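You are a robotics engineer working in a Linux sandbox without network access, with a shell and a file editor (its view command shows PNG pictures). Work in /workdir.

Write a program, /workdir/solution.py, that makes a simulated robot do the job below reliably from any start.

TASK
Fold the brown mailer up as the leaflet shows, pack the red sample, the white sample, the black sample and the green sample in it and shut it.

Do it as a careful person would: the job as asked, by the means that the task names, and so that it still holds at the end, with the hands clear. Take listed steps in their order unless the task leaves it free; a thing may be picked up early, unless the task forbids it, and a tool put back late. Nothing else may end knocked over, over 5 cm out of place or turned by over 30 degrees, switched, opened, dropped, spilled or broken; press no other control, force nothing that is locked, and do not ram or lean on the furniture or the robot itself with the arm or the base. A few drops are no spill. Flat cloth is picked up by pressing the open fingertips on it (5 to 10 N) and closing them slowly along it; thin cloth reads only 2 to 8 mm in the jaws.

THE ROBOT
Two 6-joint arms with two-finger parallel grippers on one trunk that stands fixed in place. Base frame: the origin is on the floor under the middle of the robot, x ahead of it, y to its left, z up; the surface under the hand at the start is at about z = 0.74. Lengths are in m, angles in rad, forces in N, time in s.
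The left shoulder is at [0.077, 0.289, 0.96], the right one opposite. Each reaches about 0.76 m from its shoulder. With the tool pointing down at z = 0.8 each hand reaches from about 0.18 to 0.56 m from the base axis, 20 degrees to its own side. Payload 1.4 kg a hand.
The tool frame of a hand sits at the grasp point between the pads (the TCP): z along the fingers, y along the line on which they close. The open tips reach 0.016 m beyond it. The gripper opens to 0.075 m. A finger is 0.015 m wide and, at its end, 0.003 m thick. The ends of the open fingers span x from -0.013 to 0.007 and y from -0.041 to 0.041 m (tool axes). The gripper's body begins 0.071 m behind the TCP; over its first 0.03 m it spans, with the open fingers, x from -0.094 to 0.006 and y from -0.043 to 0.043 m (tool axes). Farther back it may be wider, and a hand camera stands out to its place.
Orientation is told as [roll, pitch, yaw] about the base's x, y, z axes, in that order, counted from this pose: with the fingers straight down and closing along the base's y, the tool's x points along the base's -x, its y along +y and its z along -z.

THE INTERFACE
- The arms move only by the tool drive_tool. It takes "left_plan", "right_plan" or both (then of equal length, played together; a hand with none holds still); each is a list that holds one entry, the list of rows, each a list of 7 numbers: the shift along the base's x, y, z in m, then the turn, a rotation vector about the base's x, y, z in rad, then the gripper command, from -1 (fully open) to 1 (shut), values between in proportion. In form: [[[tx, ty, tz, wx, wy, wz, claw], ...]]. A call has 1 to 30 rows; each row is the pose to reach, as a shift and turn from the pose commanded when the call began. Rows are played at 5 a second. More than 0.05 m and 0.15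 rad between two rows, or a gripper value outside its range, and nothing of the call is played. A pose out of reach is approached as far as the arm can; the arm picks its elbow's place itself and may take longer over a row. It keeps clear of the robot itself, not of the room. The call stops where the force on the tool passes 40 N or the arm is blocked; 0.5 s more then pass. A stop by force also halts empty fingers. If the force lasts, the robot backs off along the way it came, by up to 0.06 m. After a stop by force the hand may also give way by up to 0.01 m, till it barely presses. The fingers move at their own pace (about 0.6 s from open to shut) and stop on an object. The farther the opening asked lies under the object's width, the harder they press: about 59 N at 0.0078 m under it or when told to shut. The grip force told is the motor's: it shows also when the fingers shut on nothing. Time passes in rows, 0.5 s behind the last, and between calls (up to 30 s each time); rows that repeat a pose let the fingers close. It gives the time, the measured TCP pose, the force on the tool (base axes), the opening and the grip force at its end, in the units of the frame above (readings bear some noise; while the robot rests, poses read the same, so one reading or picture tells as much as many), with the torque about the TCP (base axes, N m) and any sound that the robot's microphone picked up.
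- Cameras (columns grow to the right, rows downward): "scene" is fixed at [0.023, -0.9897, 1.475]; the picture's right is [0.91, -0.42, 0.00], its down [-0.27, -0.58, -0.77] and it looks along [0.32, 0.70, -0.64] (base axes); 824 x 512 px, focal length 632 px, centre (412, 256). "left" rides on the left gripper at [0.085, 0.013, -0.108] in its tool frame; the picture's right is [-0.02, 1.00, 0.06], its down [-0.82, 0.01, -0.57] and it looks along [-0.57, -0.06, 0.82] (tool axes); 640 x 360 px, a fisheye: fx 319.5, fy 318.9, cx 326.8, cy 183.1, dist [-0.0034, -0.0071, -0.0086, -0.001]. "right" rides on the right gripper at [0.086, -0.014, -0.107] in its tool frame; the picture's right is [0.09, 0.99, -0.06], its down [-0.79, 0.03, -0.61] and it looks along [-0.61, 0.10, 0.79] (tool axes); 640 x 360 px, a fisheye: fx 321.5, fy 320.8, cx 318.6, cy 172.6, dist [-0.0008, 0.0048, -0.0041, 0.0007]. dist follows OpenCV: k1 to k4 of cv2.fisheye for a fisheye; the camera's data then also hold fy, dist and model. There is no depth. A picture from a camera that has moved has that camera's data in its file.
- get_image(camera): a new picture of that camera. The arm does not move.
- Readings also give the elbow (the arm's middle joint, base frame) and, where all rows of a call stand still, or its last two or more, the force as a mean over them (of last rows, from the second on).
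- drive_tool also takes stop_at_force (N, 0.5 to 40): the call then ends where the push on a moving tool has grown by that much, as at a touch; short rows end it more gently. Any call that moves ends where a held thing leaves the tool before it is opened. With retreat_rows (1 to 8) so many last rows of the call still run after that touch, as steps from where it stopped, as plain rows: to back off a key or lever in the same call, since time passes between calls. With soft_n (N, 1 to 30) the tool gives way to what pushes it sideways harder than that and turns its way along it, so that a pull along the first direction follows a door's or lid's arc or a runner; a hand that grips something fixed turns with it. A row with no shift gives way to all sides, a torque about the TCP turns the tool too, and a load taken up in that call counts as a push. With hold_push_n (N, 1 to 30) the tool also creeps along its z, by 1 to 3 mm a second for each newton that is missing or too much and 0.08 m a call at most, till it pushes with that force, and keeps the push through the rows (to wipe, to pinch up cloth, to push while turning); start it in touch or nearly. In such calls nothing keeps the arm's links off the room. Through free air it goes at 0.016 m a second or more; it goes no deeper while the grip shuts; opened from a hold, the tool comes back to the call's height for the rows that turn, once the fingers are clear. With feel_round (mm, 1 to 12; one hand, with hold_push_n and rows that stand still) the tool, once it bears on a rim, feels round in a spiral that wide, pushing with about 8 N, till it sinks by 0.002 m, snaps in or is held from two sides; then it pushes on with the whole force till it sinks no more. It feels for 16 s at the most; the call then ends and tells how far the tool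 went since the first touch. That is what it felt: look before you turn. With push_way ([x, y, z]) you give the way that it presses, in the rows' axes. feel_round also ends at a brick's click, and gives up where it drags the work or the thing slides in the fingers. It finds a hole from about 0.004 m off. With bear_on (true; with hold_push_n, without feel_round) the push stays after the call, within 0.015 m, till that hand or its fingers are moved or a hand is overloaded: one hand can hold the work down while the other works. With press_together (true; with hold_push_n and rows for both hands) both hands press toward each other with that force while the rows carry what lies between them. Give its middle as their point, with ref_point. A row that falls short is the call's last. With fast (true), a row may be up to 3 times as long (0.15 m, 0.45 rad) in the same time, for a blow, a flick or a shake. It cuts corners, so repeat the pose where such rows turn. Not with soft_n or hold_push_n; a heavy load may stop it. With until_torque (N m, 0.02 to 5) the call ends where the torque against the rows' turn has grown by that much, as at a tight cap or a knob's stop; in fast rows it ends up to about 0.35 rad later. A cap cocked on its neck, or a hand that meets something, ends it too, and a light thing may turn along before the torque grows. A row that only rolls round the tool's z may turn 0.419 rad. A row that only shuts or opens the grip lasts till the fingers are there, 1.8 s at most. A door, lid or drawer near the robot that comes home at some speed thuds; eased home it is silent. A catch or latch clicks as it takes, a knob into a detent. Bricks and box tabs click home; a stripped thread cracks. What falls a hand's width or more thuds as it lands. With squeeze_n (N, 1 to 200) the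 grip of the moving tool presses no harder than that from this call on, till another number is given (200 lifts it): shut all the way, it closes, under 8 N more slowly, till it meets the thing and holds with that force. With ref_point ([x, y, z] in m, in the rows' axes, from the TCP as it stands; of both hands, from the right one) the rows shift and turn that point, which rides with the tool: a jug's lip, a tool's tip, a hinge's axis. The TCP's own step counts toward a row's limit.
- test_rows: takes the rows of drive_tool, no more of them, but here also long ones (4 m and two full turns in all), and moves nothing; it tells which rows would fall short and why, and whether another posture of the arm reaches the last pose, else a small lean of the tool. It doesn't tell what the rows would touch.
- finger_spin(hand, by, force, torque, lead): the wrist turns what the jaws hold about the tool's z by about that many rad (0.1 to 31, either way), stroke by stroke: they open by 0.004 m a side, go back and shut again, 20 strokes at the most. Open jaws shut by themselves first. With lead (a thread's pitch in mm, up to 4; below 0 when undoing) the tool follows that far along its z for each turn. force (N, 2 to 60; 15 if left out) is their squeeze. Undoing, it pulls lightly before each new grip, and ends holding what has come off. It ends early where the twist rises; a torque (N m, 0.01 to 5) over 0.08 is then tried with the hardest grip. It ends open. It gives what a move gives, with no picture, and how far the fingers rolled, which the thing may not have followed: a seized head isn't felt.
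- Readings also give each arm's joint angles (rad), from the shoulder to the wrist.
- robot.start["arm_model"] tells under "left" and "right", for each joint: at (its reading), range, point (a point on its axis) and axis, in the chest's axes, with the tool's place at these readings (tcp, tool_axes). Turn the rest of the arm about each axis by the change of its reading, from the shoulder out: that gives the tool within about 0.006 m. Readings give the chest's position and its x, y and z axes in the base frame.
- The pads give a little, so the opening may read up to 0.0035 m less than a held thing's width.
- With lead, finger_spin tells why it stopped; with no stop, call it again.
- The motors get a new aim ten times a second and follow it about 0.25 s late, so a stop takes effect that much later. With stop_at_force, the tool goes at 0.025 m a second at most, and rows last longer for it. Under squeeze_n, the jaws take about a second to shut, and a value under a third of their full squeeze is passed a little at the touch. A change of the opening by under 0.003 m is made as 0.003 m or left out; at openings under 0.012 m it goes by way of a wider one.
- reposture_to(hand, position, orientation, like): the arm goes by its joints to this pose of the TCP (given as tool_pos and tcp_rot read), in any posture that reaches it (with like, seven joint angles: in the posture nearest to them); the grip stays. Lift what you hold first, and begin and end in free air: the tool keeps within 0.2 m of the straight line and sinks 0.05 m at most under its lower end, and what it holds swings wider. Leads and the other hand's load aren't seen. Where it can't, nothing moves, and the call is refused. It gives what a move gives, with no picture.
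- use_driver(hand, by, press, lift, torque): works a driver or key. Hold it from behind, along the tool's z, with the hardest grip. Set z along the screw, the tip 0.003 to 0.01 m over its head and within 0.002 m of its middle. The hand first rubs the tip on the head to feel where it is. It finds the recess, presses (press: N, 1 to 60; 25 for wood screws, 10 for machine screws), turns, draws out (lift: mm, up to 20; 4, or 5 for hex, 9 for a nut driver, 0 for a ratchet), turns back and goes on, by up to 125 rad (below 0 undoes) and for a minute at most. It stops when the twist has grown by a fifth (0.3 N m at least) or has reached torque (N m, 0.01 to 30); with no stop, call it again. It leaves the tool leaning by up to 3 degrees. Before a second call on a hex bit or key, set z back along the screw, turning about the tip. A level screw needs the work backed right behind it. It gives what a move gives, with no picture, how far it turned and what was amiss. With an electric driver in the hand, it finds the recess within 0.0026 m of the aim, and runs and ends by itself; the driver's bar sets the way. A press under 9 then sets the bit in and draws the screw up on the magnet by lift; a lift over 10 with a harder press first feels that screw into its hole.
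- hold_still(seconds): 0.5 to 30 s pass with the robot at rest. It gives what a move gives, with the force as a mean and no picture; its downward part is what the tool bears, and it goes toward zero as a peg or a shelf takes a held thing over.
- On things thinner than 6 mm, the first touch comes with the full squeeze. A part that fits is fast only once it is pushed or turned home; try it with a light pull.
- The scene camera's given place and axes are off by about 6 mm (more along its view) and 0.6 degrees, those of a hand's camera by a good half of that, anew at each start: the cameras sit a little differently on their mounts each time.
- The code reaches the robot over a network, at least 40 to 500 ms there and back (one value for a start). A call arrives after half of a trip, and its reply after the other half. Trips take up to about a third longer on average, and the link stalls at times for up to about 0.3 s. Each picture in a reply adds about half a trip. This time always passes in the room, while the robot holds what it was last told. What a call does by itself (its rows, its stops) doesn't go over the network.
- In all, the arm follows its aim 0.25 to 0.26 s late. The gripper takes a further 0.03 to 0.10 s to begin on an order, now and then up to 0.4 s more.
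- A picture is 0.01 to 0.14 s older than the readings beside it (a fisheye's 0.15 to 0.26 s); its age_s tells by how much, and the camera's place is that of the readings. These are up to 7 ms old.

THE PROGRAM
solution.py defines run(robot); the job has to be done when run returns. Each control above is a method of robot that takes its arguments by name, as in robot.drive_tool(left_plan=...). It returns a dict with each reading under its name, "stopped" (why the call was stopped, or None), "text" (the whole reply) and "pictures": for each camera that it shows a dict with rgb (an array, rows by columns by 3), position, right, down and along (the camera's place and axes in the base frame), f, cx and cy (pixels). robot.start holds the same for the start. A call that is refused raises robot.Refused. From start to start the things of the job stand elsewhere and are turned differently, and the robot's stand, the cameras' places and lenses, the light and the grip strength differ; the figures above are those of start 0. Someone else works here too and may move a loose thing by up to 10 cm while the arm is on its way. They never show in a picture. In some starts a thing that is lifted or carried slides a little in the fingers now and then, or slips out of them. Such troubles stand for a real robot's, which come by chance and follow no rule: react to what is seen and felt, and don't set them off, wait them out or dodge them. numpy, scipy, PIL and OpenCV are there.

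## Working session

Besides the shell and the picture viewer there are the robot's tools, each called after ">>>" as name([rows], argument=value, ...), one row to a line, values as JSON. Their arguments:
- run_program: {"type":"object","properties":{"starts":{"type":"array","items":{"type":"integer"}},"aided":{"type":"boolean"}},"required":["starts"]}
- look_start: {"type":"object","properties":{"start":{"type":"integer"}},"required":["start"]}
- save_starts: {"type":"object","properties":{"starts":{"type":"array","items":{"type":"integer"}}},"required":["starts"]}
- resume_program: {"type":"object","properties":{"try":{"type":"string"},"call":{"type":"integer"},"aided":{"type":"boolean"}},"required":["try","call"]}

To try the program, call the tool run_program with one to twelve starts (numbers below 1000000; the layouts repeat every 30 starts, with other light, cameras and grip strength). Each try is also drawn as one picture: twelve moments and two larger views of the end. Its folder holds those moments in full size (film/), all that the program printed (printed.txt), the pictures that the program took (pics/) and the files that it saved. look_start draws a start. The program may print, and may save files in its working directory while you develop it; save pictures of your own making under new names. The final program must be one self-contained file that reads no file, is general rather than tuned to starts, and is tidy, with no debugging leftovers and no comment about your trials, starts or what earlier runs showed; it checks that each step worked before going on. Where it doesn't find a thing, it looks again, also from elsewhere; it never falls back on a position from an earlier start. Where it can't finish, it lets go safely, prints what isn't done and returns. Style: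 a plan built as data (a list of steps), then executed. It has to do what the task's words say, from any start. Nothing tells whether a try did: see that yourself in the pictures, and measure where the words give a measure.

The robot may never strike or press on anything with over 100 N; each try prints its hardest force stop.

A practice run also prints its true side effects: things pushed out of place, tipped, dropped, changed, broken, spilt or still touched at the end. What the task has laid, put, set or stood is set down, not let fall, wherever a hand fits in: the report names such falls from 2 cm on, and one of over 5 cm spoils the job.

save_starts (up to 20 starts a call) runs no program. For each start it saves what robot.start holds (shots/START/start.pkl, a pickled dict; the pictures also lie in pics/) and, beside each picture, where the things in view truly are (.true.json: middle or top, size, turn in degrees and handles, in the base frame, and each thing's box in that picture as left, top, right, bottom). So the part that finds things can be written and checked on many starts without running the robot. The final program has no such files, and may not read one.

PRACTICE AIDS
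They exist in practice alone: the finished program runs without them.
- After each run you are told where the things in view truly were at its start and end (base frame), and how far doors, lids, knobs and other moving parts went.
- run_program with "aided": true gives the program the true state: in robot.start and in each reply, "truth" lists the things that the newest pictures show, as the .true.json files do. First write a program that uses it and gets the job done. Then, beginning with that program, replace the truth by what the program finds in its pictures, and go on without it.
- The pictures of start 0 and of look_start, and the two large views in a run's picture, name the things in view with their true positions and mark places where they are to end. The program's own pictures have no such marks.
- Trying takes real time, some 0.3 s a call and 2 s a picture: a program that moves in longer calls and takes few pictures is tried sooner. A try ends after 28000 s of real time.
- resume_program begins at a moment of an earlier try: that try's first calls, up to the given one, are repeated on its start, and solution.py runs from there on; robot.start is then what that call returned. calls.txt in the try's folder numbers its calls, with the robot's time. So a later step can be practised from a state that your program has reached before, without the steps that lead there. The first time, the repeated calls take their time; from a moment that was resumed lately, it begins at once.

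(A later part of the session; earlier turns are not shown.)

>>> run_program(starts=[171,165,164,148,149,150,151,152,153,154,155,156], aided=true)

```text
start 171: the program ran to its end; ended at 1218 s after 545 calls; force stops 1, the hardest at 40 N; side effects: none; picture: runs/100_start171/film.png
truly, at the start (base frame, m): brown mailer middle [0.388, 0.019, 0.742], turned -107.0 degrees; red sample middle [0.429, 0.331, 0.749], turned -162.0 degrees; brown mailer inside top [0.392, 0.017, 0.743], turned -107.0 degrees; white sample middle [0.278, -0.354, 0.749], turned -44.0 degrees; black sample middle [0.31, -0.26, 0.749], turned 48.0 degrees; green sample middle [0.304, 0.377, 0.749], turned 18.0 degrees; brown mailer left front ear middle [0.337, 0.169, 0.742], turned to -0.0 degrees (shut 90.0, open 0.0); brown mailer front wall middle [0.297, 0.047, 0.742], turned to 0.0 degrees (shut 90.0, open 0.0); brown mailer right outer wall middle [0.348, -0.11, 0.742], turned to 0.0 degrees (shut 90.0, open 0.0); brown mailer right wall top middle [0.338, -0.144, 0.742], turned to 0.0 degrees (shut 90.0, open 0.0); brown mailer right inner wall middle [0.327, -0.176, 0.742], turned to 0.0 degrees (shut 90.0, open 0.0); brown mailer right front ear middle [0.26, -0.076, 0.742], turned to -0.0 degrees (shut 90.0, open 0.0); brown mailer left outer wall middle [0.429, 0.147, 0.742], turned to 0.0 degrees (shut 90.0, open 0.0); brown mailer left wall top middle [0.439, 0.181, 0.742], turned to 0.0 degrees (shut 90.0, open 0.0); brown mailer right back ear middle [0.44, -0.132, 0.742], turned to 0.0 degrees (shut 90.0, open 0.0); brown mailer left inner wall middle [0.449, 0.213, 0.742], turned to 0.0 degrees (shut 90.0, open 0.0)
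truly, at the end (base frame, m): brown mailer middle [0.369, -0.014, 0.742], turned -92.0 degrees; red sample middle [0.404, 0.025, 0.752], turned -92.0 degrees; brown mailer inside top [0.373, -0.014, 0.743], turned -92.0 degrees; white sample middle [0.4, -0.055, 0.752], turned -91.0 degrees; black sample middle [0.349, -0.058, 0.752], turned 88.0 degrees; green sample middle [0.351, 0.029, 0.752], turned 88.0 degrees; brown mailer right lid wing middle [0.43, -0.131, 0.869], turned to 0.0 degrees (shut 90.0, open 0.0); brown mailer right wall top middle [0.366, -0.114, 0.806], turned to 80.4 degrees (shut 90.0, open 0.0); brown mailer right outer wall middle [0.366, -0.117, 0.774], turned to 89.6 degrees (shut 90.0, open 0.0); brown mailer left lid wing middle [0.436, 0.1, 0.869], turned to 0.0 degrees (shut 90.0, open 0.0); brown mailer left wall top middle [0.372, 0.086, 0.805], turned to 90.2 degrees (shut 90.0, open 0.0); brown mailer right inner wall middle [0.367, -0.11, 0.775], turned to 98.9 degrees (shut 90.0, open 0.0); brown mailer left outer wall middle [0.372, 0.09, 0.774], turned to 89.6 degrees (shut 90.0, open 0.0); brown mailer left inner wall middle [0.372, 0.083, 0.774], turned to 89.1 degrees (shut 90.0, open 0.0); brown mailer tuck flap middle [0.433, -0.015, 0.958], turned to -0.0 degrees (shut 90.0, open 0.0); brown mailer front wall middle [0.305, -0.012, 0.773], turned to 89.9 degrees (shut 90.0, open 0.0)
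truly, parts that move: brown mailer left front ear turns from 90 (shut) to 0 (open) degrees: -0 at the start, -0 to 95.4 on the way, 89.6 at the end; brown mailer front wall turns from 90 (shut) to 0 (open) degrees: 0 at the start, 0 to 91.6 on the way, 89.9 at the end; brown mailer right outer wall turns from 90 (shut) to 0 (open) degrees: 0 at the start, 0 to 90.3 on the way, 89.6 at the end; brown mailer right wall top turns from 90 (shut) to 0 (open) degrees: 0 at the start, 0 to 92.4 on the way, 80.4 at the end; brown mailer right inner wall turns from 90 (shut) to 0 (open) degrees: 0 at the start, 0 to 109.1 on the way, 98.9 at the end; brown mailer right front ear turns from 90 (shut) to 0 (open) degrees: -0 at the start, -0 to 90.5 on the way, 89.6 at the end; brown mailer left outer wall turns from 90 (shut) to 0 (open) degrees: 0 at the start, 0 to 90.4 on the way, 89.6 at the end; brown mailer left wall top turns from 90 (shut) to 0 (open) degrees: 0 at the start, 0 to 98 on the way, 90.2 at the end
fold the right back ear: stopped in row 8 (right hand): the force on t
pack the red sample: the red sample is not where it was seen
set the box straight for shutting: the box does not follow the hand
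set the box straight for shutting: the box does not follow the hand
set the box straight for shutting: the box does not follow the hand
set the box straight for shutting: the box does not follow the hand
set the box straight for shutting: the box does not follow the hand
set the box straight for shutting: the box does not follow the hand
Not done: set the box straight for shutting; fold the wings and the flap; shut t

start 165: the program ran to its end; ended at 886 s after 379 calls; force stops 0; side effects: none; picture: runs/100_start165/film.png
truly, at the start (base frame, m): brown mailer middle [0.282, -0.006, 0.75], turned -98.0 degrees; red sample middle [0.395, -0.234, 0.757], turned 172.0 degrees; brown mailer inside top [0.286, -0.006, 0.751], turned -98.0 degrees; white sample middle [0.403, -0.384, 0.757], turned -145.0 degrees; black sample middle [0.498, 0.257, 0.757], turned -149.0 degrees; green sample middle [0.252, 0.331, 0.757], turned 80.0 degrees; wood stain tin middle [0.318, -0.578, 0.807], turned 54.0 degrees; brown mailer left outer wall middle [0.301, 0.128, 0.75], turned to 0.0 degrees (shut 90.0, open 0.0); brown mailer left wall top middle [0.305, 0.163, 0.75], turned to 0.0 degrees (shut 90.0, open 0.0); brown mailer left back ear middle [0.393, 0.109, 0.75], turned to 0.0 degrees (shut 90.0, open 0.0); brown mailer left inner wall middle [0.31, 0.197, 0.75], turned to 0.0 degrees (shut 90.0, open 0.0); brown mailer left front ear middle [0.206, 0.134, 0.75], turned to -0.0 degrees (shut 90.0, open 0.0); brown mailer back wall middle [0.377, -0.019, 0.75], turned to -0.0 degrees (shut 90.0, open 0.0); brown mailer front wall middle [0.188, 0.007, 0.75], turned to 0.0 degrees (shut 90.0, open 0.0); brown mailer left lid wing middle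 [0.487, 0.083, 0.75], turned to 0.0 degrees (shut 90.0, open 0.0); brown mailer lid middle [0.47, -0.031, 0.75], turned to -0.0 degrees (shut 90.0, open 0.0)
truly, at the end (base frame, m): brown mailer right wall top middle [0.372, -0.1, 0.813], turned to 89.1 degrees (shut 90.0, open 0.0); brown mailer left wall top middle [0.379, 0.1, 0.813], turned to 88.4 degrees (shut 90.0, open 0.0); brown mailer right lid wing middle [0.372, -0.091, 0.787], turned to 92.5 degrees (shut 90.0, open 0.0); brown mailer left lid wing middle [0.378, 0.091, 0.787], turned to 92.2 degrees (shut 90.0, open 0.0); brown mailer right outer wall middle [0.372, -0.104, 0.781], turned to 89.6 degrees (shut 90.0, open 0.0); brown mailer left outer wall middle [0.379, 0.103, 0.781], turned to 89.6 degrees (shut 90.0, open 0.0); brown mailer right inner wall middle [0.372, -0.096, 0.782], turned to 90.2 degrees (shut 90.0, open 0.0); brown mailer left inner wall middle [0.379, 0.096, 0.782], turned to 91.0 degrees (shut 90.0, open 0.0); brown mailer lid middle [0.376, 0.0, 0.81], turned to 90.9 degrees (shut 90.0, open 0.0); brown mailer front wall middle [0.311, 0.002, 0.781], turned to 89.2 degrees (shut 90.0, open 0.0); brown mailer tuck flap middle [0.314, 0.002, 0.78], turned to 88.7 degrees (shut 90.0, open 0.0); brown mailer back wall middle [0.439, -0.002, 0.781], turned to 91.2 degrees (shut 90.0, open 0.0); glue bottle middle [0.274, 0.528, 0.836], turned 30.0 degrees; leaflet middle [0.596, -0.424, 0.881], turned -93.0 degrees
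truly, parts that move: brown mailer left outer wall turns from 90 (shut) to 0 (open) degrees: 0 at the start, 0 to 90.4 on the way, 89.6 at the end; brown mailer left wall top turns from 90 (shut) to 0 (open) degrees: 0 at the start, 0 to 97.9 on the way, 88.4 at the end; brown mailer left back ear turns from 90 (shut) to 0 (open) degrees: 0 at the start, 0 to 94.4 on the way, 89.6 at the end; brown mailer left inner wall turns from 90 (shut) to 0 (open) degrees: 0 at the start, 0 to 108.8 on the way, 91 at the end; brown mailer left front ear turns from 90 (shut) to 0 (open) degrees: -0 at the start, -0 to 92.2 on the way, 89.6 at the end; brown mailer back wall turns from 90 (shut) to 0 (open) degrees: -0 at the start, -0 to 91.2 on the way, 91.2 at the end; brown mailer front wall turns from 90 (shut) to 0 (open) degrees: 0 at the start, 0 to 90.1 on the way, 89.2 at the end; brown mailer left lid wing turns from 90 (shut) to 0 (open) degrees: 0 at the start, -0.1 to 172 on the way, 92.2 at the end
pack the white sample: the white sample is not where it was seen
The mailer is folded, packed and shut.

start 164: the program ran to its end; ended at 964 s after 409 calls; force stops 0; side effects: none; picture: runs/100_start164/film.png
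truly, at the start (base frame, m): brown mailer middle [0.29, 0.071, 0.739], turned -95.0 degrees; red sample middle [0.384, 0.421, 0.746], turned -54.0 degrees; brown mailer inside top [0.294, 0.071, 0.74], turned -95.0 degrees; white sample middle [0.257, -0.21, 0.746], turned -96.0 degrees; black sample middle [0.365, -0.186, 0.746], turned -16.0 degrees; green sample middle [0.433, 0.299, 0.746], turned -67.0 degrees; brown mailer right outer wall middle [0.277, -0.063, 0.739], turned to 0.0 degrees (shut 90.0, open 0.0); brown mailer right wall top middle [0.274, -0.098, 0.739], turned to 0.0 degrees (shut 90.0, open 0.0); brown mailer right front ear middle [0.184, -0.048, 0.739], turned to -0.0 degrees (shut 90.0, open 0.0); brown mailer right inner wall middle [0.271, -0.132, 0.739], turned to 0.0 degrees (shut 90.0, open 0.0); brown mailer right back ear middle [0.372, -0.066, 0.739], turned to 0.0 degrees (shut 90.0, open 0.0); brown mailer front wall middle [0.195, 0.08, 0.739], turned to 0.0 degrees (shut 90.0, open 0.0); brown mailer back wall middle [0.385, 0.062, 0.739], turned to -0.0 degrees (shut 90.0, open 0.0); brown mailer left wall top middle [0.305, 0.24, 0.739], turned to 0.0 degrees (shut 90.0, open 0.0); brown mailer left outer wall middle [0.302, 0.206, 0.739], turned to 0.0 degrees (shut 90.0, open 0.0); brown mailer left inner wall middle [0.308, 0.275, 0.739], turned to 0.0 degrees (shut 90.0, open 0.0)
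truly, at the end (base frame, m): brown mailer left wall top middle [0.38, 0.1, 0.802], turned to 88.5 degrees (shut 90.0, open 0.0); brown mailer right wall top middle [0.373, -0.1, 0.802], turned to 85.0 degrees (shut 90.0, open 0.0); brown mailer left lid wing middle [0.38, 0.091, 0.776], turned to 92.3 degrees (shut 90.0, open 0.0); brown mailer right lid wing middle [0.373, -0.091, 0.776], turned to 92.5 degrees (shut 90.0, open 0.0); brown mailer left outer wall middle [0.38, 0.104, 0.771], turned to 89.6 degrees (shut 90.0, open 0.0); brown mailer right outer wall middle [0.373, -0.103, 0.771], turned to 89.6 degrees (shut 90.0, open 0.0); brown mailer right inner wall middle [0.373, -0.096, 0.771], turned to 94.4 degrees (shut 90.0, open 0.0); brown mailer left inner wall middle [0.38, 0.097, 0.771], turned to 90.9 degrees (shut 90.0, open 0.0); brown mailer lid middle [0.377, 0.0, 0.8], turned to 90.9 degrees (shut 90.0, open 0.0); brown mailer front wall middle [0.312, 0.002, 0.77], turned to 89.2 degrees (shut 90.0, open 0.0); brown mailer tuck flap middle [0.315, 0.002, 0.769], turned to 88.7 degrees (shut 90.0, open 0.0); brown mailer back wall middle [0.44, -0.002, 0.771], turned to 91.2 degrees (shut 90.0, open 0.0); leaflet middle [0.591, -0.38, 0.87], turned -96.0 degrees
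truly, parts that move: brown mailer right outer wall turns from 90 (shut) to 0 (open) degrees: 0 at the start, 0 to 90.3 on the way, 89.6 at the end; brown mailer right wall top turns from 90 (shut) to 0 (open) degrees: 0 at the start, -0.1 to 89.4 on the way, 85 at the end; brown mailer right front ear turns from 90 (shut) to 0 (open) degrees: -0 at the start, -0 to 90.9 on the way, 89.6 at the end; brown mailer right inner wall turns from 90 (shut) to 0 (open) degrees: 0 at the start, 0 to 108.1 on the way, 94.4 at the end; brown mailer right back ear turns from 90 (shut) to 0 (open) degrees: 0 at the start, 0 to 90.8 on the way, 89.6 at the end; brown mailer front wall turns from 90 (shut) to 0 (open) degrees: 0 at the start, 0 to 92.1 on the way, 89.2 at the end; brown mailer back wall turns from 90 (shut) to 0 (open) degrees: -0 at the start, -0 to 91.2 on the way, 91.2 at the end; brown mailer left wall top turns from 90 (shut) to 0 (open) degrees: 0 at the start, 0 to 98 on the way, 88.5 at the end
move samples out of the way: the black sample is not where it was seen
set the box straight for shutting: the box does not follow the hand
The mailer is folded, packed and shut.

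start 148: the program ran to its end; ended at 757 s after 369 calls; force stops 0; side effects: none; picture: runs/100_start148/film.png
truly, at the start (base frame, m): brown mailer middle [0.426, 0.132, 0.745], turned -63.0 degrees; red sample middle [0.328, -0.205, 0.752], turned 43.0 degrees; brown mailer inside top [0.43, 0.134, 0.746], turned -63.0 degrees; white sample middle [0.324, 0.448, 0.752], turned 8.0 degrees; black sample middle [0.508, 0.382, 0.752], turned -175.0 degrees; green sample middle [0.461, -0.163, 0.752], turned 118.0 degrees; brown mailer left wall top middle [0.349, 0.284, 0.745], turned to 0.0 degrees (shut 90.0, open 0.0); brown mailer left inner wall middle [0.333, 0.314, 0.745], turned to 0.0 degrees (shut 90.0, open 0.0); brown mailer left outer wall middle [0.365, 0.253, 0.745], turned to 0.0 degrees (shut 90.0, open 0.0); brown mailer left front ear middle [0.284, 0.204, 0.745], turned to -0.0 degrees (shut 90.0, open 0.0); brown mailer left back ear middle [0.452, 0.29, 0.745], turned to 0.0 degrees (shut 90.0, open 0.0); brown mailer right front ear middle [0.401, -0.025, 0.745], turned to -0.0 degrees (shut 90.0, open 0.0); brown mailer front wall middle [0.342, 0.089, 0.745], turned to 0.0 degrees (shut 90.0, open 0.0); brown mailer back wall middle [0.512, 0.176, 0.745], turned to -0.0 degrees (shut 90.0, open 0.0); brown mailer left lid wing middle [0.544, 0.322, 0.745], turned to 0.0 degrees (shut 90.0, open 0.0); brown mailer right outer wall middle [0.488, 0.012, 0.745], turned to 0.0 degrees (shut 90.0, open 0.0)
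truly, at the end (base frame, m): brown mailer left wall top middle [0.383, 0.097, 0.808], turned to 88.5 degrees (shut 90.0, open 0.0); brown mailer right wall top middle [0.38, -0.103, 0.808], turned to 89.0 degrees (shut 90.0, open 0.0); brown mailer left lid wing middle [0.382, 0.089, 0.782], turned to 91.3 degrees (shut 90.0, open 0.0); brown mailer right lid wing middle [0.38, -0.095, 0.782], turned to 90.8 degrees (shut 90.0, open 0.0); brown mailer left outer wall middle [0.383, 0.101, 0.777], turned to 89.6 degrees (shut 90.0, open 0.0); brown mailer left inner wall middle [0.382, 0.093, 0.777], turned to 90.8 degrees (shut 90.0, open 0.0); brown mailer right outer wall middle [0.38, -0.106, 0.777], turned to 89.6 degrees (shut 90.0, open 0.0); brown mailer right inner wall middle [0.381, -0.099, 0.777], turned to 90.3 degrees (shut 90.0, open 0.0); brown mailer lid middle [0.382, -0.003, 0.806], turned to 91.0 degrees (shut 90.0, open 0.0); brown mailer front wall middle [0.317, -0.002, 0.776], turned to 89.2 degrees (shut 90.0, open 0.0); brown mailer tuck flap middle [0.32, -0.002, 0.775], turned to 88.6 degrees (shut 90.0, open 0.0); brown mailer back wall middle [0.445, -0.004, 0.777], turned to 91.1 degrees (shut 90.0, open 0.0); leaflet middle [0.704, -0.318, 0.876], turned -89.0 degrees
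truly, parts that move: brown mailer left wall top turns from 90 (shut) to 0 (open) degrees: 0 at the start, 0 to 98 on the way, 88.5 at the end; brown mailer left inner wall turns from 90 (shut) to 0 (open) degrees: 0 at the start, 0 to 107 on the way, 90.8 at the end; brown mailer left outer wall turns from 90 (shut) to 0 (open) degrees: 0 at the start, 0 to 90.4 on the way, 89.6 at the end; brown mailer left front ear turns from 90 (shut) to 0 (open) degrees: -0 at the start, -0 to 96.9 on the way, 89.6 at the end; brown mailer left back ear turns from 90 (shut) to 0 (open) degrees: 0 at the start, 0 to 91 on the way, 89.6 at the end; brown mailer right front ear turns from 90 (shut) to 0 (open) degrees: -0 at the start, -0 to 91 on the way, 89.6 at the end; brown mailer front wall turns from 90 (shut) to 0 (open) degrees: 0 at the start, 0 to 92.1 on the way, 89.2 at the end; brown mailer back wall turns from 90 (shut) to 0 (open) degrees: -0 at the start, -0 to 91.2 on the way, 91.1 at the end
The mailer is folded, packed and shut.

start 149: the program ran to its end; ended at 761 s after 348 calls; force stops 0; side effects: none; picture: runs/100_start149/film.png
truly, at the start (base frame, m): brown mailer middle [0.364, -0.054, 0.741], turned -109.0 degrees; red sample middle [0.36, 0.29, 0.748], turned -40.0 degrees; brown mailer inside top [0.368, -0.055, 0.742], turned -109.0 degrees; white sample middle [0.448, -0.325, 0.748], turned 101.0 degrees; black sample middle [0.307, -0.392, 0.748], turned 29.0 degrees; green sample middle [0.46, 0.297, 0.748], turned -121.0 degrees; brown mailer left front ear middle [0.316, 0.098, 0.741], turned to -0.0 degrees (shut 90.0, open 0.0); brown mailer left outer wall middle [0.408, 0.074, 0.741], turned to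 0.0 degrees (shut 90.0, open 0.0); brown mailer left wall top middle [0.419, 0.107, 0.741], turned to 0.0 degrees (shut 90.0, open 0.0); brown mailer left inner wall middle [0.43, 0.139, 0.741], turned to 0.0 degrees (shut 90.0, open 0.0); brown mailer front wall middle [0.274, -0.024, 0.741], turned to 0.0 degrees (shut 90.0, open 0.0); brown mailer right outer wall middle [0.321, -0.182, 0.741], turned to 0.0 degrees (shut 90.0, open 0.0); brown mailer right front ear middle [0.234, -0.146, 0.741], turned to -0.0 degrees (shut 90.0, open 0.0); brown mailer right wall top middle [0.31, -0.215, 0.741], turned to 0.0 degrees (shut 90.0, open 0.0); brown mailer right inner wall middle [0.299, -0.248, 0.741], turned to 0.0 degrees (shut 90.0, open 0.0); brown mailer left back ear middle [0.495, 0.038, 0.741], turned to 0.0 degrees (shut 90.0, open 0.0)
truly, at the end (base frame, m): brown mailer left wall top middle [0.382, 0.114, 0.804], turned to 87.8 degrees (shut 90.0, open 0.0); brown mailer right wall top middle [0.378, -0.086, 0.804], turned to 90.1 degrees (shut 90.0, open 0.0); brown mailer left lid wing middle [0.382, 0.105, 0.778], turned to 91.8 degrees (shut 90.0, open 0.0); brown mailer right lid wing middle [0.378, -0.077, 0.778], turned to 91.6 degrees (shut 90.0, open 0.0); brown mailer left outer wall middle [0.382, 0.117, 0.773], turned to 89.6 degrees (shut 90.0, open 0.0); brown mailer left inner wall middle [0.382, 0.11, 0.773], turned to 91.6 degrees (shut 90.0, open 0.0); brown mailer right outer wall middle [0.378, -0.09, 0.773], turned to 89.6 degrees (shut 90.0, open 0.0); brown mailer right inner wall middle [0.378, -0.082, 0.773], turned to 89.2 degrees (shut 90.0, open 0.0); brown mailer lid middle [0.38, 0.014, 0.802], turned to 90.9 degrees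 (shut 90.0, open 0.0); brown mailer front wall middle [0.316, 0.015, 0.772], turned to 89.2 degrees (shut 90.0, open 0.0); brown mailer tuck flap middle [0.319, 0.015, 0.771], turned to 88.7 degrees (shut 90.0, open 0.0); brown mailer back wall middle [0.443, 0.013, 0.773], turned to 91.2 degrees (shut 90.0, open 0.0); glue bottle middle [0.331, 0.497, 0.827], turned -178.0 degrees; wood stain tin middle [0.479, 0.472, 0.798], turned 174.0 degrees
truly, parts that move: brown mailer left front ear turns from 90 (shut) to 0 (open) degrees: -0 at the start, -0 to 91.5 on the way, 89.6 at the end; brown mailer left outer wall turns from 90 (shut) to 0 (open) degrees: 0 at the start, 0 to 90.4 on the way, 89.6 at the end; brown mailer left wall top turns from 90 (shut) to 0 (open) degrees: 0 at the start, 0 to 97.9 on the way, 87.8 at the end; brown mailer left inner wall turns from 90 (shut) to 0 (open) degrees: 0 at the start, 0 to 107.4 on the way, 91.6 at the end; brown mailer front wall turns from 90 (shut) to 0 (open) degrees: 0 at the start, 0 to 92.1 on the way, 89.2 at the end; brown mailer right outer wall turns from 90 (shut) to 0 (open) degrees: 0 at the start, 0 to 90.3 on the way, 89.6 at the end; brown mailer right front ear turns from 90 (shut) to 0 (open) degrees: -0 at the start, -0 to 90.8 on the way, 89.6 at the end; brown mailer right wall top turns from 90 (shut) to 0 (open) degrees: 0 at the start, 0 to 98.4 on the way, 90.1 at the end
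The mailer is folded, packed and shut.

start 150: the program ran to its end; ended at 672 s after 334 calls; force stops 0; side effects: none; picture: runs/100_start150/film.png
truly, at the start (base frame, m): brown mailer middle [0.319, -0.069, 0.741], turned -80.0 degrees; red sample middle [0.303, 0.297, 0.748], turned 163.0 degrees; brown mailer inside top [0.323, -0.068, 0.742], turned -80.0 degrees; white sample middle [0.22, -0.31, 0.748], turned 16.0 degrees; black sample middle [0.499, 0.313, 0.748], turned -75.0 degrees; green sample middle [0.36, -0.48, 0.748], turned -32.0 degrees; brown mailer left outer wall middle [0.296, 0.064, 0.741], turned to 0.0 degrees (shut 90.0, open 0.0); brown mailer left wall top middle [0.29, 0.098, 0.741], turned to 0.0 degrees (shut 90.0, open 0.0); brown mailer left back ear middle [0.39, 0.073, 0.741], turned to 0.0 degrees (shut 90.0, open 0.0); brown mailer left inner wall middle [0.285, 0.132, 0.741], turned to 0.0 degrees (shut 90.0, open 0.0); brown mailer left front ear middle [0.204, 0.042, 0.741], turned to -0.0 degrees (shut 90.0, open 0.0); brown mailer right front ear middle [0.247, -0.212, 0.741], turned to -0.0 degrees (shut 90.0, open 0.0); brown mailer right outer wall middle [0.341, -0.202, 0.741], turned to 0.0 degrees (shut 90.0, open 0.0); brown mailer back wall middle [0.413, -0.053, 0.741], turned to -0.0 degrees (shut 90.0, open 0.0); brown mailer left lid wing middle [0.487, 0.077, 0.741], turned to 0.0 degrees (shut 90.0, open 0.0); brown mailer right wall top middle [0.347, -0.237, 0.741], turned to 0.0 degrees (shut 90.0, open 0.0)
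truly, at the end (base frame, m): brown mailer left wall top middle [0.381, 0.105, 0.804], turned to 88.4 degrees (shut 90.0, open 0.0); brown mailer right wall top middle [0.38, -0.096, 0.804], turned to 90.1 degrees (shut 90.0, open 0.0); brown mailer left lid wing middle [0.381, 0.096, 0.778], turned to 91.4 degrees (shut 90.0, open 0.0); brown mailer right lid wing middle [0.38, -0.087, 0.778], turned to 90.9 degrees (shut 90.0, open 0.0); brown mailer left outer wall middle [0.381, 0.108, 0.773], turned to 89.6 degrees (shut 90.0, open 0.0); brown mailer left inner wall middle [0.381, 0.101, 0.773], turned to 91.0 degrees (shut 90.0, open 0.0); brown mailer right outer wall middle [0.38, -0.099, 0.773], turned to 89.6 degrees (shut 90.0, open 0.0); brown mailer right inner wall middle [0.38, -0.092, 0.773], turned to 89.2 degrees (shut 90.0, open 0.0); brown mailer lid middle [0.381, 0.004, 0.802], turned to 90.9 degrees (shut 90.0, open 0.0); brown mailer front wall middle [0.316, 0.004, 0.772], turned to 89.2 degrees (shut 90.0, open 0.0); brown mailer tuck flap middle [0.319, 0.004, 0.771], turned to 88.7 degrees (shut 90.0, open 0.0); brown mailer back wall middle [0.444, 0.004, 0.773], turned to 91.2 degrees (shut 90.0, open 0.0); glue bottle middle [0.429, 0.478, 0.827], turned 98.0 degrees
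truly, parts that move: brown mailer left outer wall turns from 90 (shut) to 0 (open) degrees: 0 at the start, 0 to 90.4 on the way, 89.6 at the end; brown mailer left wall top turns from 90 (shut) to 0 (open) degrees: 0 at the start, 0 to 98 on the way, 88.4 at the end; brown mailer left back ear turns from 90 (shut) to 0 (open) degrees: 0 at the start, 0 to 92 on the way, 89.6 at the end; brown mailer left inner wall turns from 90 (shut) to 0 (open) degrees: 0 at the start, 0 to 107.6 on the way, 91 at the end; brown mailer left front ear turns from 90 (shut) to 0 (open) degrees: -0 at the start, -0 to 93.2 on the way, 89.6 at the end; brown mailer right front ear turns from 90 (shut) to 0 (open) degrees: -0 at the start, -0 to 90.9 on the way, 89.6 at the end; brown mailer right outer wall turns from 90 (shut) to 0 (open) degrees: 0 at the start, 0 to 90.4 on the way, 89.6 at the end; brown mailer back wall turns from 90 (shut) to 0 (open) degrees: -0 at the start, -0 to 91.2 on the way, 91.2 at the end
The mailer is folded, packed and shut.

start 151: the program ran to its end; ended at 788 s after 326 calls; force stops 0; side effects: none; picture: runs/100_start151/film.png
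truly, at the start (base frame, m): brown mailer middle [0.304, 0.044, 0.739], turned -83.0 degrees; red sample middle [0.472, -0.157, 0.746], turned 152.0 degrees; brown mailer inside top [0.308, 0.044, 0.74], turned -83.0 degrees; white sample middle [0.412, -0.257, 0.746], turned 75.0 degrees; black sample middle [0.478, 0.32, 0.746], turned 55.0 degrees; green sample middle [0.326, 0.365, 0.746], turned -145.0 degrees; brown mailer left back ear middle [0.383, 0.182, 0.739], turned to 0.0 degrees (shut 90.0, open 0.0); brown mailer left wall top middle [0.284, 0.212, 0.739], turned to 0.0 degrees (shut 90.0, open 0.0); brown mailer left outer wall middle [0.288, 0.178, 0.739], turned to 0.0 degrees (shut 90.0, open 0.0); brown mailer left inner wall middle [0.28, 0.246, 0.739], turned to 0.0 degrees (shut 90.0, open 0.0); brown mailer right front ear middle [0.225, -0.095, 0.739], turned to -0.0 degrees (shut 90.0, open 0.0); brown mailer right outer wall middle [0.32, -0.09, 0.739], turned to 0.0 degrees (shut 90.0, open 0.0); brown mailer left lid wing middle [0.48, 0.181, 0.739], turned to 0.0 degrees (shut 90.0, open 0.0); brown mailer front wall middle [0.209, 0.033, 0.739], turned to 0.0 degrees (shut 90.0, open 0.0); brown mailer right wall top middle [0.324, -0.125, 0.739], turned to 0.0 degrees (shut 90.0, open 0.0); brown mailer left front ear middle [0.195, 0.16, 0.739], turned to -0.0 degrees (shut 90.0, open 0.0)
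truly, at the end (base frame, m): brown mailer middle [0.361, 0.099, 0.739], turned -55.0 degrees; red sample middle [0.484, -0.285, 0.746], turned 154.0 degrees; brown mailer inside top [0.365, 0.101, 0.74], turned -55.0 degrees; white sample middle [0.397, -0.328, 0.746], turned 76.0 degrees; black sample middle [0.504, 0.344, 0.746], turned 56.0 degrees; green sample middle [0.447, 0.434, 0.746], turned -143.0 degrees; brown mailer left inner wall middle [0.245, 0.263, 0.753], turned to 5.8 degrees (shut 90.0, open 0.0); brown mailer left back ear middle [0.357, 0.219, 0.78], turned to 89.5 degrees (shut 90.0, open 0.0); brown mailer left lid wing middle [0.422, 0.284, 0.825], turned to -1.4 degrees (shut 90.0, open 0.0); brown mailer left front ear middle [0.255, 0.147, 0.78], turned to 89.6 degrees (shut 90.0, open 0.0); brown mailer left wall top middle [0.263, 0.237, 0.74], turned to 18.3 degrees (shut 90.0, open 0.0); brown mailer left outer wall middle [0.283, 0.209, 0.739], turned to 0.0 degrees (shut 90.0, open 0.0); brown mailer lid middle [0.488, 0.189, 0.825], turned to -0.9 degrees (shut 90.0, open 0.0); brown mailer back wall middle [0.432, 0.149, 0.76], turned to 43.7 degrees (shut 90.0, open 0.0); brown mailer front wall middle [0.294, 0.051, 0.764], turned to 53.5 degrees (shut 90.0, open 0.0); brown mailer tuck flap middle [0.542, 0.227, 0.886], turned to -0.0 degrees (shut 90.0, open 0.0)
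truly, parts that move: brown mailer left back ear turns from 90 (shut) to 0 (open) degrees: 0 at the start, 0 to 105.4 on the way, 89.5 at the end; brown mailer left wall top turns from 90 (shut) to 0 (open) degrees: 0 at the start, 0 to 43.7 on the way, 18.3 at the end; brown mailer left outer wall turns from 90 (shut) to 0 (open) degrees: 0 at the start, -0.1 to 0.1 on the way, 0 at the end; brown mailer left inner wall turns from 90 (shut) to 0 (open) degrees: 0 at the start, 0 to 21.3 on the way, 5.8 at the end; brown mailer right front ear turns from 90 (shut) to 0 (open) degrees: -0 at the start, -0 to 90.7 on the way, 89.8 at the end; brown mailer right outer wall turns from 90 (shut) to 0 (open) degrees: 0 at the start, 0 to 90.4 on the way, 50.3 at the end; brown mailer left lid wing turns from 90 (shut) to 0 (open) degrees: 0 at the start, -5.5 to 0 on the way, -1.4 at the end; brown mailer front wall turns from 90 (shut) to 0 (open) degrees: 0 at the start, 0 to 92.2 on the way, 53.5 at the end
stand the walls up and lock the right side: the front wall does not co
stand the walls up and lock the right side: the front wall has sprung 
stand the walls up and lock the right side: the back ear is not in the
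stand the walls up and lock the right side: the back ear is not in the
stand the walls up and lock the right side: the back ear is not in the
stand the walls up and lock the right side: the tabs of the right side
Not done: stand the walls up and lock the right side; lock the left side; set th

start 152: the program ran to its end; ended at 722 s after 344 calls; force stops 0; side effects: none; picture: runs/100_start152/film.png
truly, at the start (base frame, m): brown mailer middle [0.415, 0.1, 0.742], turned -85.0 degrees; red sample middle [0.375, -0.302, 0.75], turned -40.0 degrees; brown mailer inside top [0.419, 0.101, 0.744], turned -85.0 degrees; white sample middle [0.49, -0.236, 0.75], turned -1.0 degrees; black sample middle [0.283, 0.386, 0.75], turned -99.0 degrees; green sample middle [0.414, 0.385, 0.75], turned 59.0 degrees; brown mailer right front ear middle [0.331, -0.035, 0.742], turned to -0.0 degrees (shut 90.0, open 0.0); brown mailer right wall top middle [0.428, -0.069, 0.742], turned to 0.0 degrees (shut 90.0, open 0.0); brown mailer right inner wall middle [0.431, -0.103, 0.742], turned to 0.0 degrees (shut 90.0, open 0.0); brown mailer right outer wall middle [0.426, -0.034, 0.742], turned to 0.0 degrees (shut 90.0, open 0.0); brown mailer left front ear middle [0.311, 0.221, 0.742], turned to -0.0 degrees (shut 90.0, open 0.0); brown mailer front wall middle [0.32, 0.093, 0.742], turned to 0.0 degrees (shut 90.0, open 0.0); brown mailer left outer wall middle [0.404, 0.235, 0.742], turned to 0.0 degrees (shut 90.0, open 0.0); brown mailer left wall top middle [0.402, 0.27, 0.742], turned to 0.0 degrees (shut 90.0, open 0.0); brown mailer left inner wall middle [0.399, 0.304, 0.742], turned to 0.0 degrees (shut 90.0, open 0.0); brown mailer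 right back ear middle [0.519, -0.02, 0.742], turned to 0.0 degrees (shut 90.0, open 0.0)
truly, at the end (base frame, m): brown mailer right wall top middle [0.386, -0.101, 0.806], turned to 87.9 degrees (shut 90.0, open 0.0); brown mailer left wall top middle [0.383, 0.099, 0.806], turned to 88.7 degrees (shut 90.0, open 0.0); brown mailer right lid wing middle [0.386, -0.092, 0.78], turned to 91.5 degrees (shut 90.0, open 0.0); brown mailer left lid wing middle [0.383, 0.09, 0.78], turned to 91.6 degrees (shut 90.0, open 0.0); brown mailer right outer wall middle [0.386, -0.104, 0.774], turned to 89.6 degrees (shut 90.0, open 0.0); brown mailer left outer wall middle [0.383, 0.103, 0.774], turned to 89.6 degrees (shut 90.0, open 0.0); brown mailer right inner wall middle [0.386, -0.097, 0.775], turned to 91.4 degrees (shut 90.0, open 0.0); brown mailer left inner wall middle [0.383, 0.096, 0.775], turned to 90.6 degrees (shut 90.0, open 0.0); brown mailer lid middle [0.385, -0.001, 0.803], turned to 90.9 degrees (shut 90.0, open 0.0); brown mailer front wall middle [0.32, -0.002, 0.774], turned to 89.2 degrees (shut 90.0, open 0.0); brown mailer tuck flap middle [0.323, -0.002, 0.773], turned to 88.7 degrees (shut 90.0, open 0.0); brown mailer back wall middle [0.448, 0.0, 0.774], turned to 91.2 degrees (shut 90.0, open 0.0); glue bottle middle [0.551, -0.409, 0.828], turned -95.0 degrees; leaflet middle [0.74, -0.257, 0.874], turned -83.0 degrees
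truly, parts that move: brown mailer right front ear turns from 90 (shut) to 0 (open) degrees: -0 at the start, -0 to 90.8 on the way, 89.6 at the end; brown mailer right wall top turns from 90 (shut) to 0 (open) degrees: 0 at the start, -0.1 to 98.7 on the way, 87.9 at the end; brown mailer right inner wall turns from 90 (shut) to 0 (open) degrees: 0 at the start, 0 to 110 on the way, 91.4 at the end; brown mailer right outer wall turns from 90 (shut) to 0 (open) degrees: 0 at the start, 0 to 90.4 on the way, 89.6 at the end; brown mailer left front ear turns from 90 (shut) to 0 (open) degrees: -0 at the start, -0 to 91.6 on the way, 89.6 at the end; brown mailer front wall turns from 90 (shut) to 0 (open) degrees: 0 at the start, 0 to 92.1 on the way, 89.2 at the end; brown mailer left outer wall turns from 90 (shut) to 0 (open) degrees: 0 at the start, 0 to 90.4 on the way, 89.6 at the end; brown mailer left wall top turns from 90 (shut) to 0 (open) degrees: 0 at the start, 0 to 98 on the way, 88.7 at the end
The mailer is folded, packed and shut.

start 153: the program ran to its end; ended at 563 s after 287 calls; force stops 0; side effects: none; picture: runs/100_start153/film.png
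truly, at the start (base frame, m): brown mailer middle [0.397, -0.002, 0.733], turned -102.0 degrees; red sample middle [0.539, -0.301, 0.74], turned -39.0 degrees; brown mailer inside top [0.401, -0.002, 0.734], turned -102.0 degrees; white sample middle [0.499, 0.277, 0.74], turned -39.0 degrees; black sample middle [0.399, 0.39, 0.74], turned -125.0 degrees; green sample middle [0.45, -0.414, 0.74], turned 31.0 degrees; brown mailer right front ear middle [0.278, -0.107, 0.733], turned to -0.0 degrees (shut 90.0, open 0.0); brown mailer right outer wall middle [0.369, -0.134, 0.733], turned to 0.0 degrees (shut 90.0, open 0.0); brown mailer right wall top middle [0.361, -0.168, 0.733], turned to 0.0 degrees (shut 90.0, open 0.0); brown mailer right inner wall middle [0.354, -0.201, 0.733], turned to 0.0 degrees (shut 90.0, open 0.0); brown mailer front wall middle [0.304, 0.019, 0.733], turned to 0.0 degrees (shut 90.0, open 0.0); brown mailer right back ear middle [0.462, -0.147, 0.733], turned to 0.0 degrees (shut 90.0, open 0.0); brown mailer back wall middle [0.491, -0.022, 0.733], turned to -0.0 degrees (shut 90.0, open 0.0); brown mailer left front ear middle [0.333, 0.144, 0.733], turned to -0.0 degrees (shut 90.0, open 0.0); brown mailer right lid wing middle [0.559, -0.155, 0.733], turned to 0.0 degrees (shut 90.0, open 0.0); brown mailer left outer wall middle [0.426, 0.13, 0.733], turned to 0.0 degrees (shut 90.0, open 0.0)
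truly, at the end (base frame, m): brown mailer middle [0.388, -0.003, 0.733], turned -88.0 degrees; red sample middle [0.422, -0.041, 0.743], turned 92.0 degrees; brown mailer inside top [0.392, -0.003, 0.734], turned -88.0 degrees; white sample middle [0.393, 0.157, 0.74], turned -89.0 degrees; black sample middle [0.399, 0.39, 0.74], turned -125.0 degrees; green sample middle [0.45, -0.414, 0.74], turned 31.0 degrees; brown mailer right wall top middle [0.392, -0.104, 0.796], turned to 88.6 degrees (shut 90.0, open 0.0); brown mailer right lid wing middle [0.457, -0.117, 0.86], turned to 0.0 degrees (shut 90.0, open 0.0); brown mailer left lid wing middle [0.45, 0.114, 0.86], turned to 0.0 degrees (shut 90.0, open 0.0); brown mailer left wall top middle [0.385, 0.097, 0.796], turned to 90.4 degrees (shut 90.0, open 0.0); brown mailer right outer wall middle [0.392, -0.107, 0.765], turned to 89.6 degrees (shut 90.0, open 0.0); brown mailer right inner wall middle [0.391, -0.1, 0.765], turned to 90.8 degrees (shut 90.0, open 0.0); brown mailer left outer wall middle [0.385, 0.1, 0.765], turned to 89.6 degrees (shut 90.0, open 0.0); brown mailer left inner wall middle [0.386, 0.093, 0.765], turned to 89.0 degrees (shut 90.0, open 0.0); brown mailer right back ear middle [0.427, -0.102, 0.764], turned to 89.6 degrees (shut 90.0, open 0.0); white spirit bottle middle [0.291, -0.559, 0.855], turned 115.0 degrees
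truly, parts that move: brown mailer right front ear turns from 90 (shut) to 0 (open) degrees: -0 at the start, -0 to 90.8 on the way, 89.6 at the end; brown mailer right outer wall turns from 90 (shut) to 0 (open) degrees: 0 at the start, 0 to 90.4 on the way, 89.6 at the end; brown mailer right wall top turns from 90 (shut) to 0 (open) degrees: 0 at the start, 0 to 97.8 on the way, 88.6 at the end; brown mailer right inner wall turns from 90 (shut) to 0 (open) degrees: 0 at the start, 0 to 109.8 on the way, 90.8 at the end; brown mailer front wall turns from 90 (shut) to 0 (open) degrees: 0 at the start, 0 to 91.5 on the way, 89.2 at the end; brown mailer right back ear turns from 90 (shut) to 0 (open) degrees: 0 at the start, 0 to 90.5 on the way, 89.6 at the end; brown mailer back wall turns from 90 (shut) to 0 (open) degrees: -0 at the start, -0.1 to 90.1 on the way, 89.3 at the end; brown mailer left front ear turns from 90 (shut) to 0 (open) degrees: -0 at the start, -0 to 92 on the way, 89.6 at the end
pack the white sample: the white sample is not where it was put
pack the white sample: the white sample is not where it was seen
pack the white sample: the white sample is not where it was seen
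pack the white sample: the white sample is not where it was seen
pack the white sample: the white sample is not where it was seen
pack the white sample: the white sample is not where it was seen
Not done: pack the white sample; pack the black sample; pack the green sample; s

start 154: the program ran to its end; ended at 837 s after 397 calls; force stops 0; side effects: none; picture: runs/100_start154/film.png
truly, at the start (base frame, m): brown mailer middle [0.285, 0.037, 0.732], turned -86.0 degrees; red sample middle [0.247, -0.27, 0.739], turned -11.0 degrees; brown mailer inside top [0.289, 0.037, 0.733], turned -86.0 degrees; white sample middle [0.402, -0.172, 0.739], turned -16.0 degrees; black sample middle [0.559, 0.238, 0.739], turned -161.0 degrees; green sample middle [0.372, 0.416, 0.739], turned -46.0 degrees; brown mailer left back ear middle [0.37, 0.171, 0.732], turned to 0.0 degrees (shut 90.0, open 0.0); brown mailer left outer wall middle [0.276, 0.171, 0.732], turned to 0.0 degrees (shut 90.0, open 0.0); brown mailer left wall top middle [0.274, 0.206, 0.732], turned to 0.0 degrees (shut 90.0, open 0.0); brown mailer left inner wall middle [0.272, 0.24, 0.732], turned to 0.0 degrees (shut 90.0, open 0.0); brown mailer left lid wing middle [0.468, 0.164, 0.732], turned to 0.0 degrees (shut 90.0, open 0.0); brown mailer back wall middle [0.38, 0.043, 0.732], turned to -0.0 degrees (shut 90.0, open 0.0); brown mailer left front ear middle [0.182, 0.159, 0.732], turned to -0.0 degrees (shut 90.0, open 0.0); brown mailer right outer wall middle [0.293, -0.098, 0.732], turned to 0.0 degrees (shut 90.0, open 0.0); brown mailer lid middle [0.474, 0.048, 0.732], turned to -0.0 degrees (shut 90.0, open 0.0); brown mailer right front ear middle [0.199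, -0.098, 0.732], turned to -0.0 degrees (shut 90.0, open 0.0)
truly, at the end (base frame, m): brown mailer left wall top middle [0.38, 0.097, 0.795], turned to 89.7 degrees (shut 90.0, open 0.0); brown mailer right wall top middle [0.382, -0.103, 0.795], turned to 87.6 degrees (shut 90.0, open 0.0); brown mailer left lid wing middle [0.38, 0.089, 0.769], turned to 90.7 degrees (shut 90.0, open 0.0); brown mailer right lid wing middle [0.381, -0.094, 0.769], turned to 91.8 degrees (shut 90.0, open 0.0); brown mailer left outer wall middle [0.38, 0.101, 0.764], turned to 89.6 degrees (shut 90.0, open 0.0); brown mailer left inner wall middle [0.38, 0.094, 0.764], turned to 89.6 degrees (shut 90.0, open 0.0); brown mailer right outer wall middle [0.382, -0.106, 0.764], turned to 89.6 degrees (shut 90.0, open 0.0); brown mailer right inner wall middle [0.382, -0.099, 0.764], turned to 91.8 degrees (shut 90.0, open 0.0); brown mailer lid middle [0.381, -0.003, 0.793], turned to 90.9 degrees (shut 90.0, open 0.0); brown mailer front wall middle [0.316, -0.003, 0.763], turned to 89.2 degrees (shut 90.0, open 0.0); brown mailer tuck flap middle [0.319, -0.003, 0.762], turned to 88.7 degrees (shut 90.0, open 0.0); brown mailer back wall middle [0.444, -0.002, 0.764], turned to 91.2 degrees (shut 90.0, open 0.0); leaflet middle [0.637, -0.32, 0.863], turned -84.0 degrees
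truly, parts that move: brown mailer left back ear turns from 90 (shut) to 0 (open) degrees: 0 at the start, 0 to 93.3 on the way, 89.6 at the end; brown mailer left outer wall turns from 90 (shut) to 0 (open) degrees: 0 at the start, 0 to 90.4 on the way, 89.6 at the end; brown mailer left wall top turns from 90 (shut) to 0 (open) degrees: 0 at the start, 0 to 98.1 on the way, 89.7 at the end; brown mailer left inner wall turns from 90 (shut) to 0 (open) degrees: 0 at the start, 0 to 108.4 on the way, 89.6 at the end; brown mailer left lid wing turns from 90 (shut) to 0 (open) degrees: 0 at the start, 0 to 172 on the way, 90.7 at the end; brown mailer back wall turns from 90 (shut) to 0 (open) degrees: -0 at the start, -0 to 91.2 on the way, 91.2 at the end; brown mailer left front ear turns from 90 (shut) to 0 (open) degrees: -0 at the start, -0 to 92.1 on the way, 89.6 at the end; brown mailer right outer wall turns from 90 (shut) to 0 (open) degrees: 0 at the start, 0 to 90.3 on the way, 89.6 at the end
The mailer is folded, packed and shut.

start 155: the program ran to its end; ended at 811 s after 348 calls; force stops 0; side effects: none; picture: runs/100_start155/film.png
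truly, at the start (base frame, m): brown mailer middle [0.434, 0.006, 0.748], turned -89.0 degrees; red sample middle [0.486, -0.273, 0.756], turned -174.0 degrees; brown mailer inside top [0.438, 0.006, 0.75], turned -89.0 degrees; white sample middle [0.35, -0.249, 0.756], turned 127.0 degrees; black sample middle [0.426, 0.309, 0.756], turned -63.0 degrees; green sample middle [0.547, 0.349, 0.756], turned 161.0 degrees; brown mailer right front ear middle [0.342, -0.124, 0.748], turned to -0.0 degrees (shut 90.0, open 0.0); brown mailer left front ear middle [0.338, 0.133, 0.748], turned to -0.0 degrees (shut 90.0, open 0.0); brown mailer left wall top middle [0.431, 0.176, 0.748], turned to 0.0 degrees (shut 90.0, open 0.0); brown mailer left inner wall middle [0.431, 0.21, 0.748], turned to 0.0 degrees (shut 90.0, open 0.0); brown mailer left outer wall middle [0.432, 0.141, 0.748], turned to 0.0 degrees (shut 90.0, open 0.0); brown mailer right outer wall middle [0.436, -0.129, 0.748], turned to 0.0 degrees (shut 90.0, open 0.0); brown mailer right wall top middle [0.436, -0.164, 0.748], turned to 0.0 degrees (shut 90.0, open 0.0); brown mailer front wall middle [0.339, 0.005, 0.748], turned to 0.0 degrees (shut 90.0, open 0.0); brown mailer right inner wall middle [0.437, -0.198, 0.748], turned to 0.0 degrees (shut 90.0, open 0.0); brown mailer left back ear middle [0.526, 0.136, 0.748], turned to 0.0 degrees (shut 90.0, open 0.0)
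truly, at the end (base frame, m): brown mailer right wall top middle [0.382, -0.106, 0.811], turned to 89.7 degrees (shut 90.0, open 0.0); brown mailer left wall top middle [0.38, 0.094, 0.811], turned to 90.0 degrees (shut 90.0, open 0.0); brown mailer right lid wing middle [0.382, -0.097, 0.786], turned to 92.4 degrees (shut 90.0, open 0.0); brown mailer left lid wing middle [0.38, 0.085, 0.786], turned to 92.5 degrees (shut 90.0, open 0.0); brown mailer right outer wall middle [0.382, -0.109, 0.78], turned to 89.6 degrees (shut 90.0, open 0.0); brown mailer right inner wall middle [0.382, -0.102, 0.78], turned to 89.6 degrees (shut 90.0, open 0.0); brown mailer left outer wall middle [0.38, 0.098, 0.78], turned to 89.6 degrees (shut 90.0, open 0.0); brown mailer left inner wall middle [0.38, 0.091, 0.78], turned to 89.3 degrees (shut 90.0, open 0.0); brown mailer lid middle [0.381, -0.006, 0.809], turned to 90.9 degrees (shut 90.0, open 0.0); brown mailer front wall middle [0.317, -0.006, 0.78], turned to 89.2 degrees (shut 90.0, open 0.0); brown mailer tuck flap middle [0.32, -0.006, 0.779], turned to 88.7 degrees (shut 90.0, open 0.0); brown mailer back wall middle [0.445, -0.005, 0.78], turned to 91.2 degrees (shut 90.0, open 0.0); white spirit bottle middle [0.42, 0.53, 0.87], turned 30.0 degrees
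truly, parts that move: brown mailer right front ear turns from 90 (shut) to 0 (open) degrees: -0 at the start, -0 to 90.5 on the way, 89.6 at the end; brown mailer left front ear turns from 90 (shut) to 0 (open) degrees: -0 at the start, -0 to 92.2 on the way, 89.6 at the end; brown mailer left wall top turns from 90 (shut) to 0 (open) degrees: 0 at the start, 0 to 98 on the way, 90 at the end; brown mailer left inner wall turns from 90 (shut) to 0 (open) degrees: 0 at the start, 0 to 109.2 on the way, 89.3 at the end; brown mailer left outer wall turns from 90 (shut) to 0 (open) degrees: 0 at the start, 0 to 90.4 on the way, 89.6 at the end; brown mailer right outer wall turns from 90 (shut) to 0 (open) degrees: 0 at the start, 0 to 90.3 on the way, 89.6 at the end; brown mailer right wall top turns from 90 (shut) to 0 (open) degrees: 0 at the start, 0 to 98.1 on the way, 89.7 at the end; brown mailer front wall turns from 90 (shut) to 0 (open) degrees: 0 at the start, 0 to 92 on the way, 89.2 at the end
move samples out of the way: the red sample is not where it was seen
The mailer is folded, packed and shut.

start 156: the program ran to its end; ended at 755 s after 357 calls; force stops 0; side effects: none; picture: runs/100_start156/film.png
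truly, at the start (base frame, m): brown mailer middle [0.343, -0.075, 0.74], turned -100.0 degrees; red sample middle [0.365, -0.45, 0.747], turned -106.0 degrees; brown mailer inside top [0.347, -0.075, 0.741], turned -100.0 degrees; white sample middle [0.547, 0.08, 0.747], turned -42.0 degrees; black sample middle [0.444, -0.386, 0.747], turned 100.0 degrees; green sample middle [0.435, 0.243, 0.747], turned -175.0 degrees; brown mailer left outer wall middle [0.366, 0.058, 0.74], turned to 0.0 degrees (shut 90.0, open 0.0); brown mailer left wall top middle [0.372, 0.093, 0.74], turned to 0.0 degrees (shut 90.0, open 0.0); brown mailer left front ear middle [0.272, 0.068, 0.74], turned to -0.0 degrees (shut 90.0, open 0.0); brown mailer left inner wall middle [0.378, 0.127, 0.74], turned to 0.0 degrees (shut 90.0, open 0.0); brown mailer left back ear middle [0.458, 0.036, 0.74], turned to 0.0 degrees (shut 90.0, open 0.0); brown mailer front wall middle [0.249, -0.058, 0.74], turned to 0.0 degrees (shut 90.0, open 0.0); brown mailer right outer wall middle [0.32, -0.208, 0.74], turned to 0.0 degrees (shut 90.0, open 0.0); brown mailer right front ear middle [0.228, -0.185, 0.74], turned to -0.0 degrees (shut 90.0, open 0.0); brown mailer back wall middle [0.437, -0.091, 0.74], turned to -0.0 degrees (shut 90.0, open 0.0); brown mailer right wall top middle [0.314, -0.242, 0.74], turned to 0.0 degrees (shut 90.0, open 0.0)
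truly, at the end (base frame, m): brown mailer right wall top middle [0.386, -0.099, 0.803], turned to 88.8 degrees (shut 90.0, open 0.0); brown mailer left wall top middle [0.383, 0.101, 0.803], turned to 90.0 degrees (shut 90.0, open 0.0); brown mailer right lid wing middle [0.386, -0.09, 0.777], turned to 91.4 degrees (shut 90.0, open 0.0); brown mailer left lid wing middle [0.383, 0.093, 0.777], turned to 91.5 degrees (shut 90.0, open 0.0); brown mailer right outer wall middle [0.386, -0.102, 0.772], turned to 89.6 degrees (shut 90.0, open 0.0); brown mailer right inner wall middle [0.386, -0.095, 0.772], turned to 90.6 degrees (shut 90.0, open 0.0); brown mailer left outer wall middle [0.383, 0.105, 0.772], turned to 89.6 degrees (shut 90.0, open 0.0); brown mailer left inner wall middle [0.383, 0.098, 0.772], turned to 89.3 degrees (shut 90.0, open 0.0); brown mailer lid middle [0.385, 0.001, 0.8], turned to 91.0 degrees (shut 90.0, open 0.0); brown mailer front wall middle [0.32, 0.0, 0.771], turned to 89.2 degrees (shut 90.0, open 0.0); brown mailer tuck flap middle [0.323, 0.0, 0.77], turned to 88.6 degrees (shut 90.0, open 0.0); brown mailer back wall middle [0.448, 0.002, 0.771], turned to 91.2 degrees (shut 90.0, open 0.0)
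truly, parts that move: brown mailer left outer wall turns from 90 (shut) to 0 (open) degrees: 0 at the start, 0 to 90.4 on the way, 89.6 at the end; brown mailer left wall top turns from 90 (shut) to 0 (open) degrees: 0 at the start, 0 to 98.1 on the way, 90 at the end; brown mailer left front ear turns from 90 (shut) to 0 (open) degrees: -0 at the start, -0 to 96.5 on the way, 89.6 at the end; brown mailer left inner wall turns from 90 (shut) to 0 (open) degrees: 0 at the start, 0 to 104 on the way, 89.3 at the end; brown mailer left back ear turns from 90 (shut) to 0 (open) degrees: 0 at the start, 0 to 91.7 on the way, 89.6 at the end; brown mailer front wall turns from 90 (shut) to 0 (open) degrees: 0 at the start, 0 to 92 on the way, 89.2 at the end; brown mailer right outer wall turns from 90 (shut) to 0 (open) degrees: 0 at the start, 0 to 90.3 on the way, 89.6 at the end; brown mailer right front ear turns from 90 (shut) to 0 (open) degrees: -0 at the start, -0 to 90.8 on the way, 89.6 at the end
pack the black sample: the black sample is not where it was seen
The mailer is folded, packed and shut.
```

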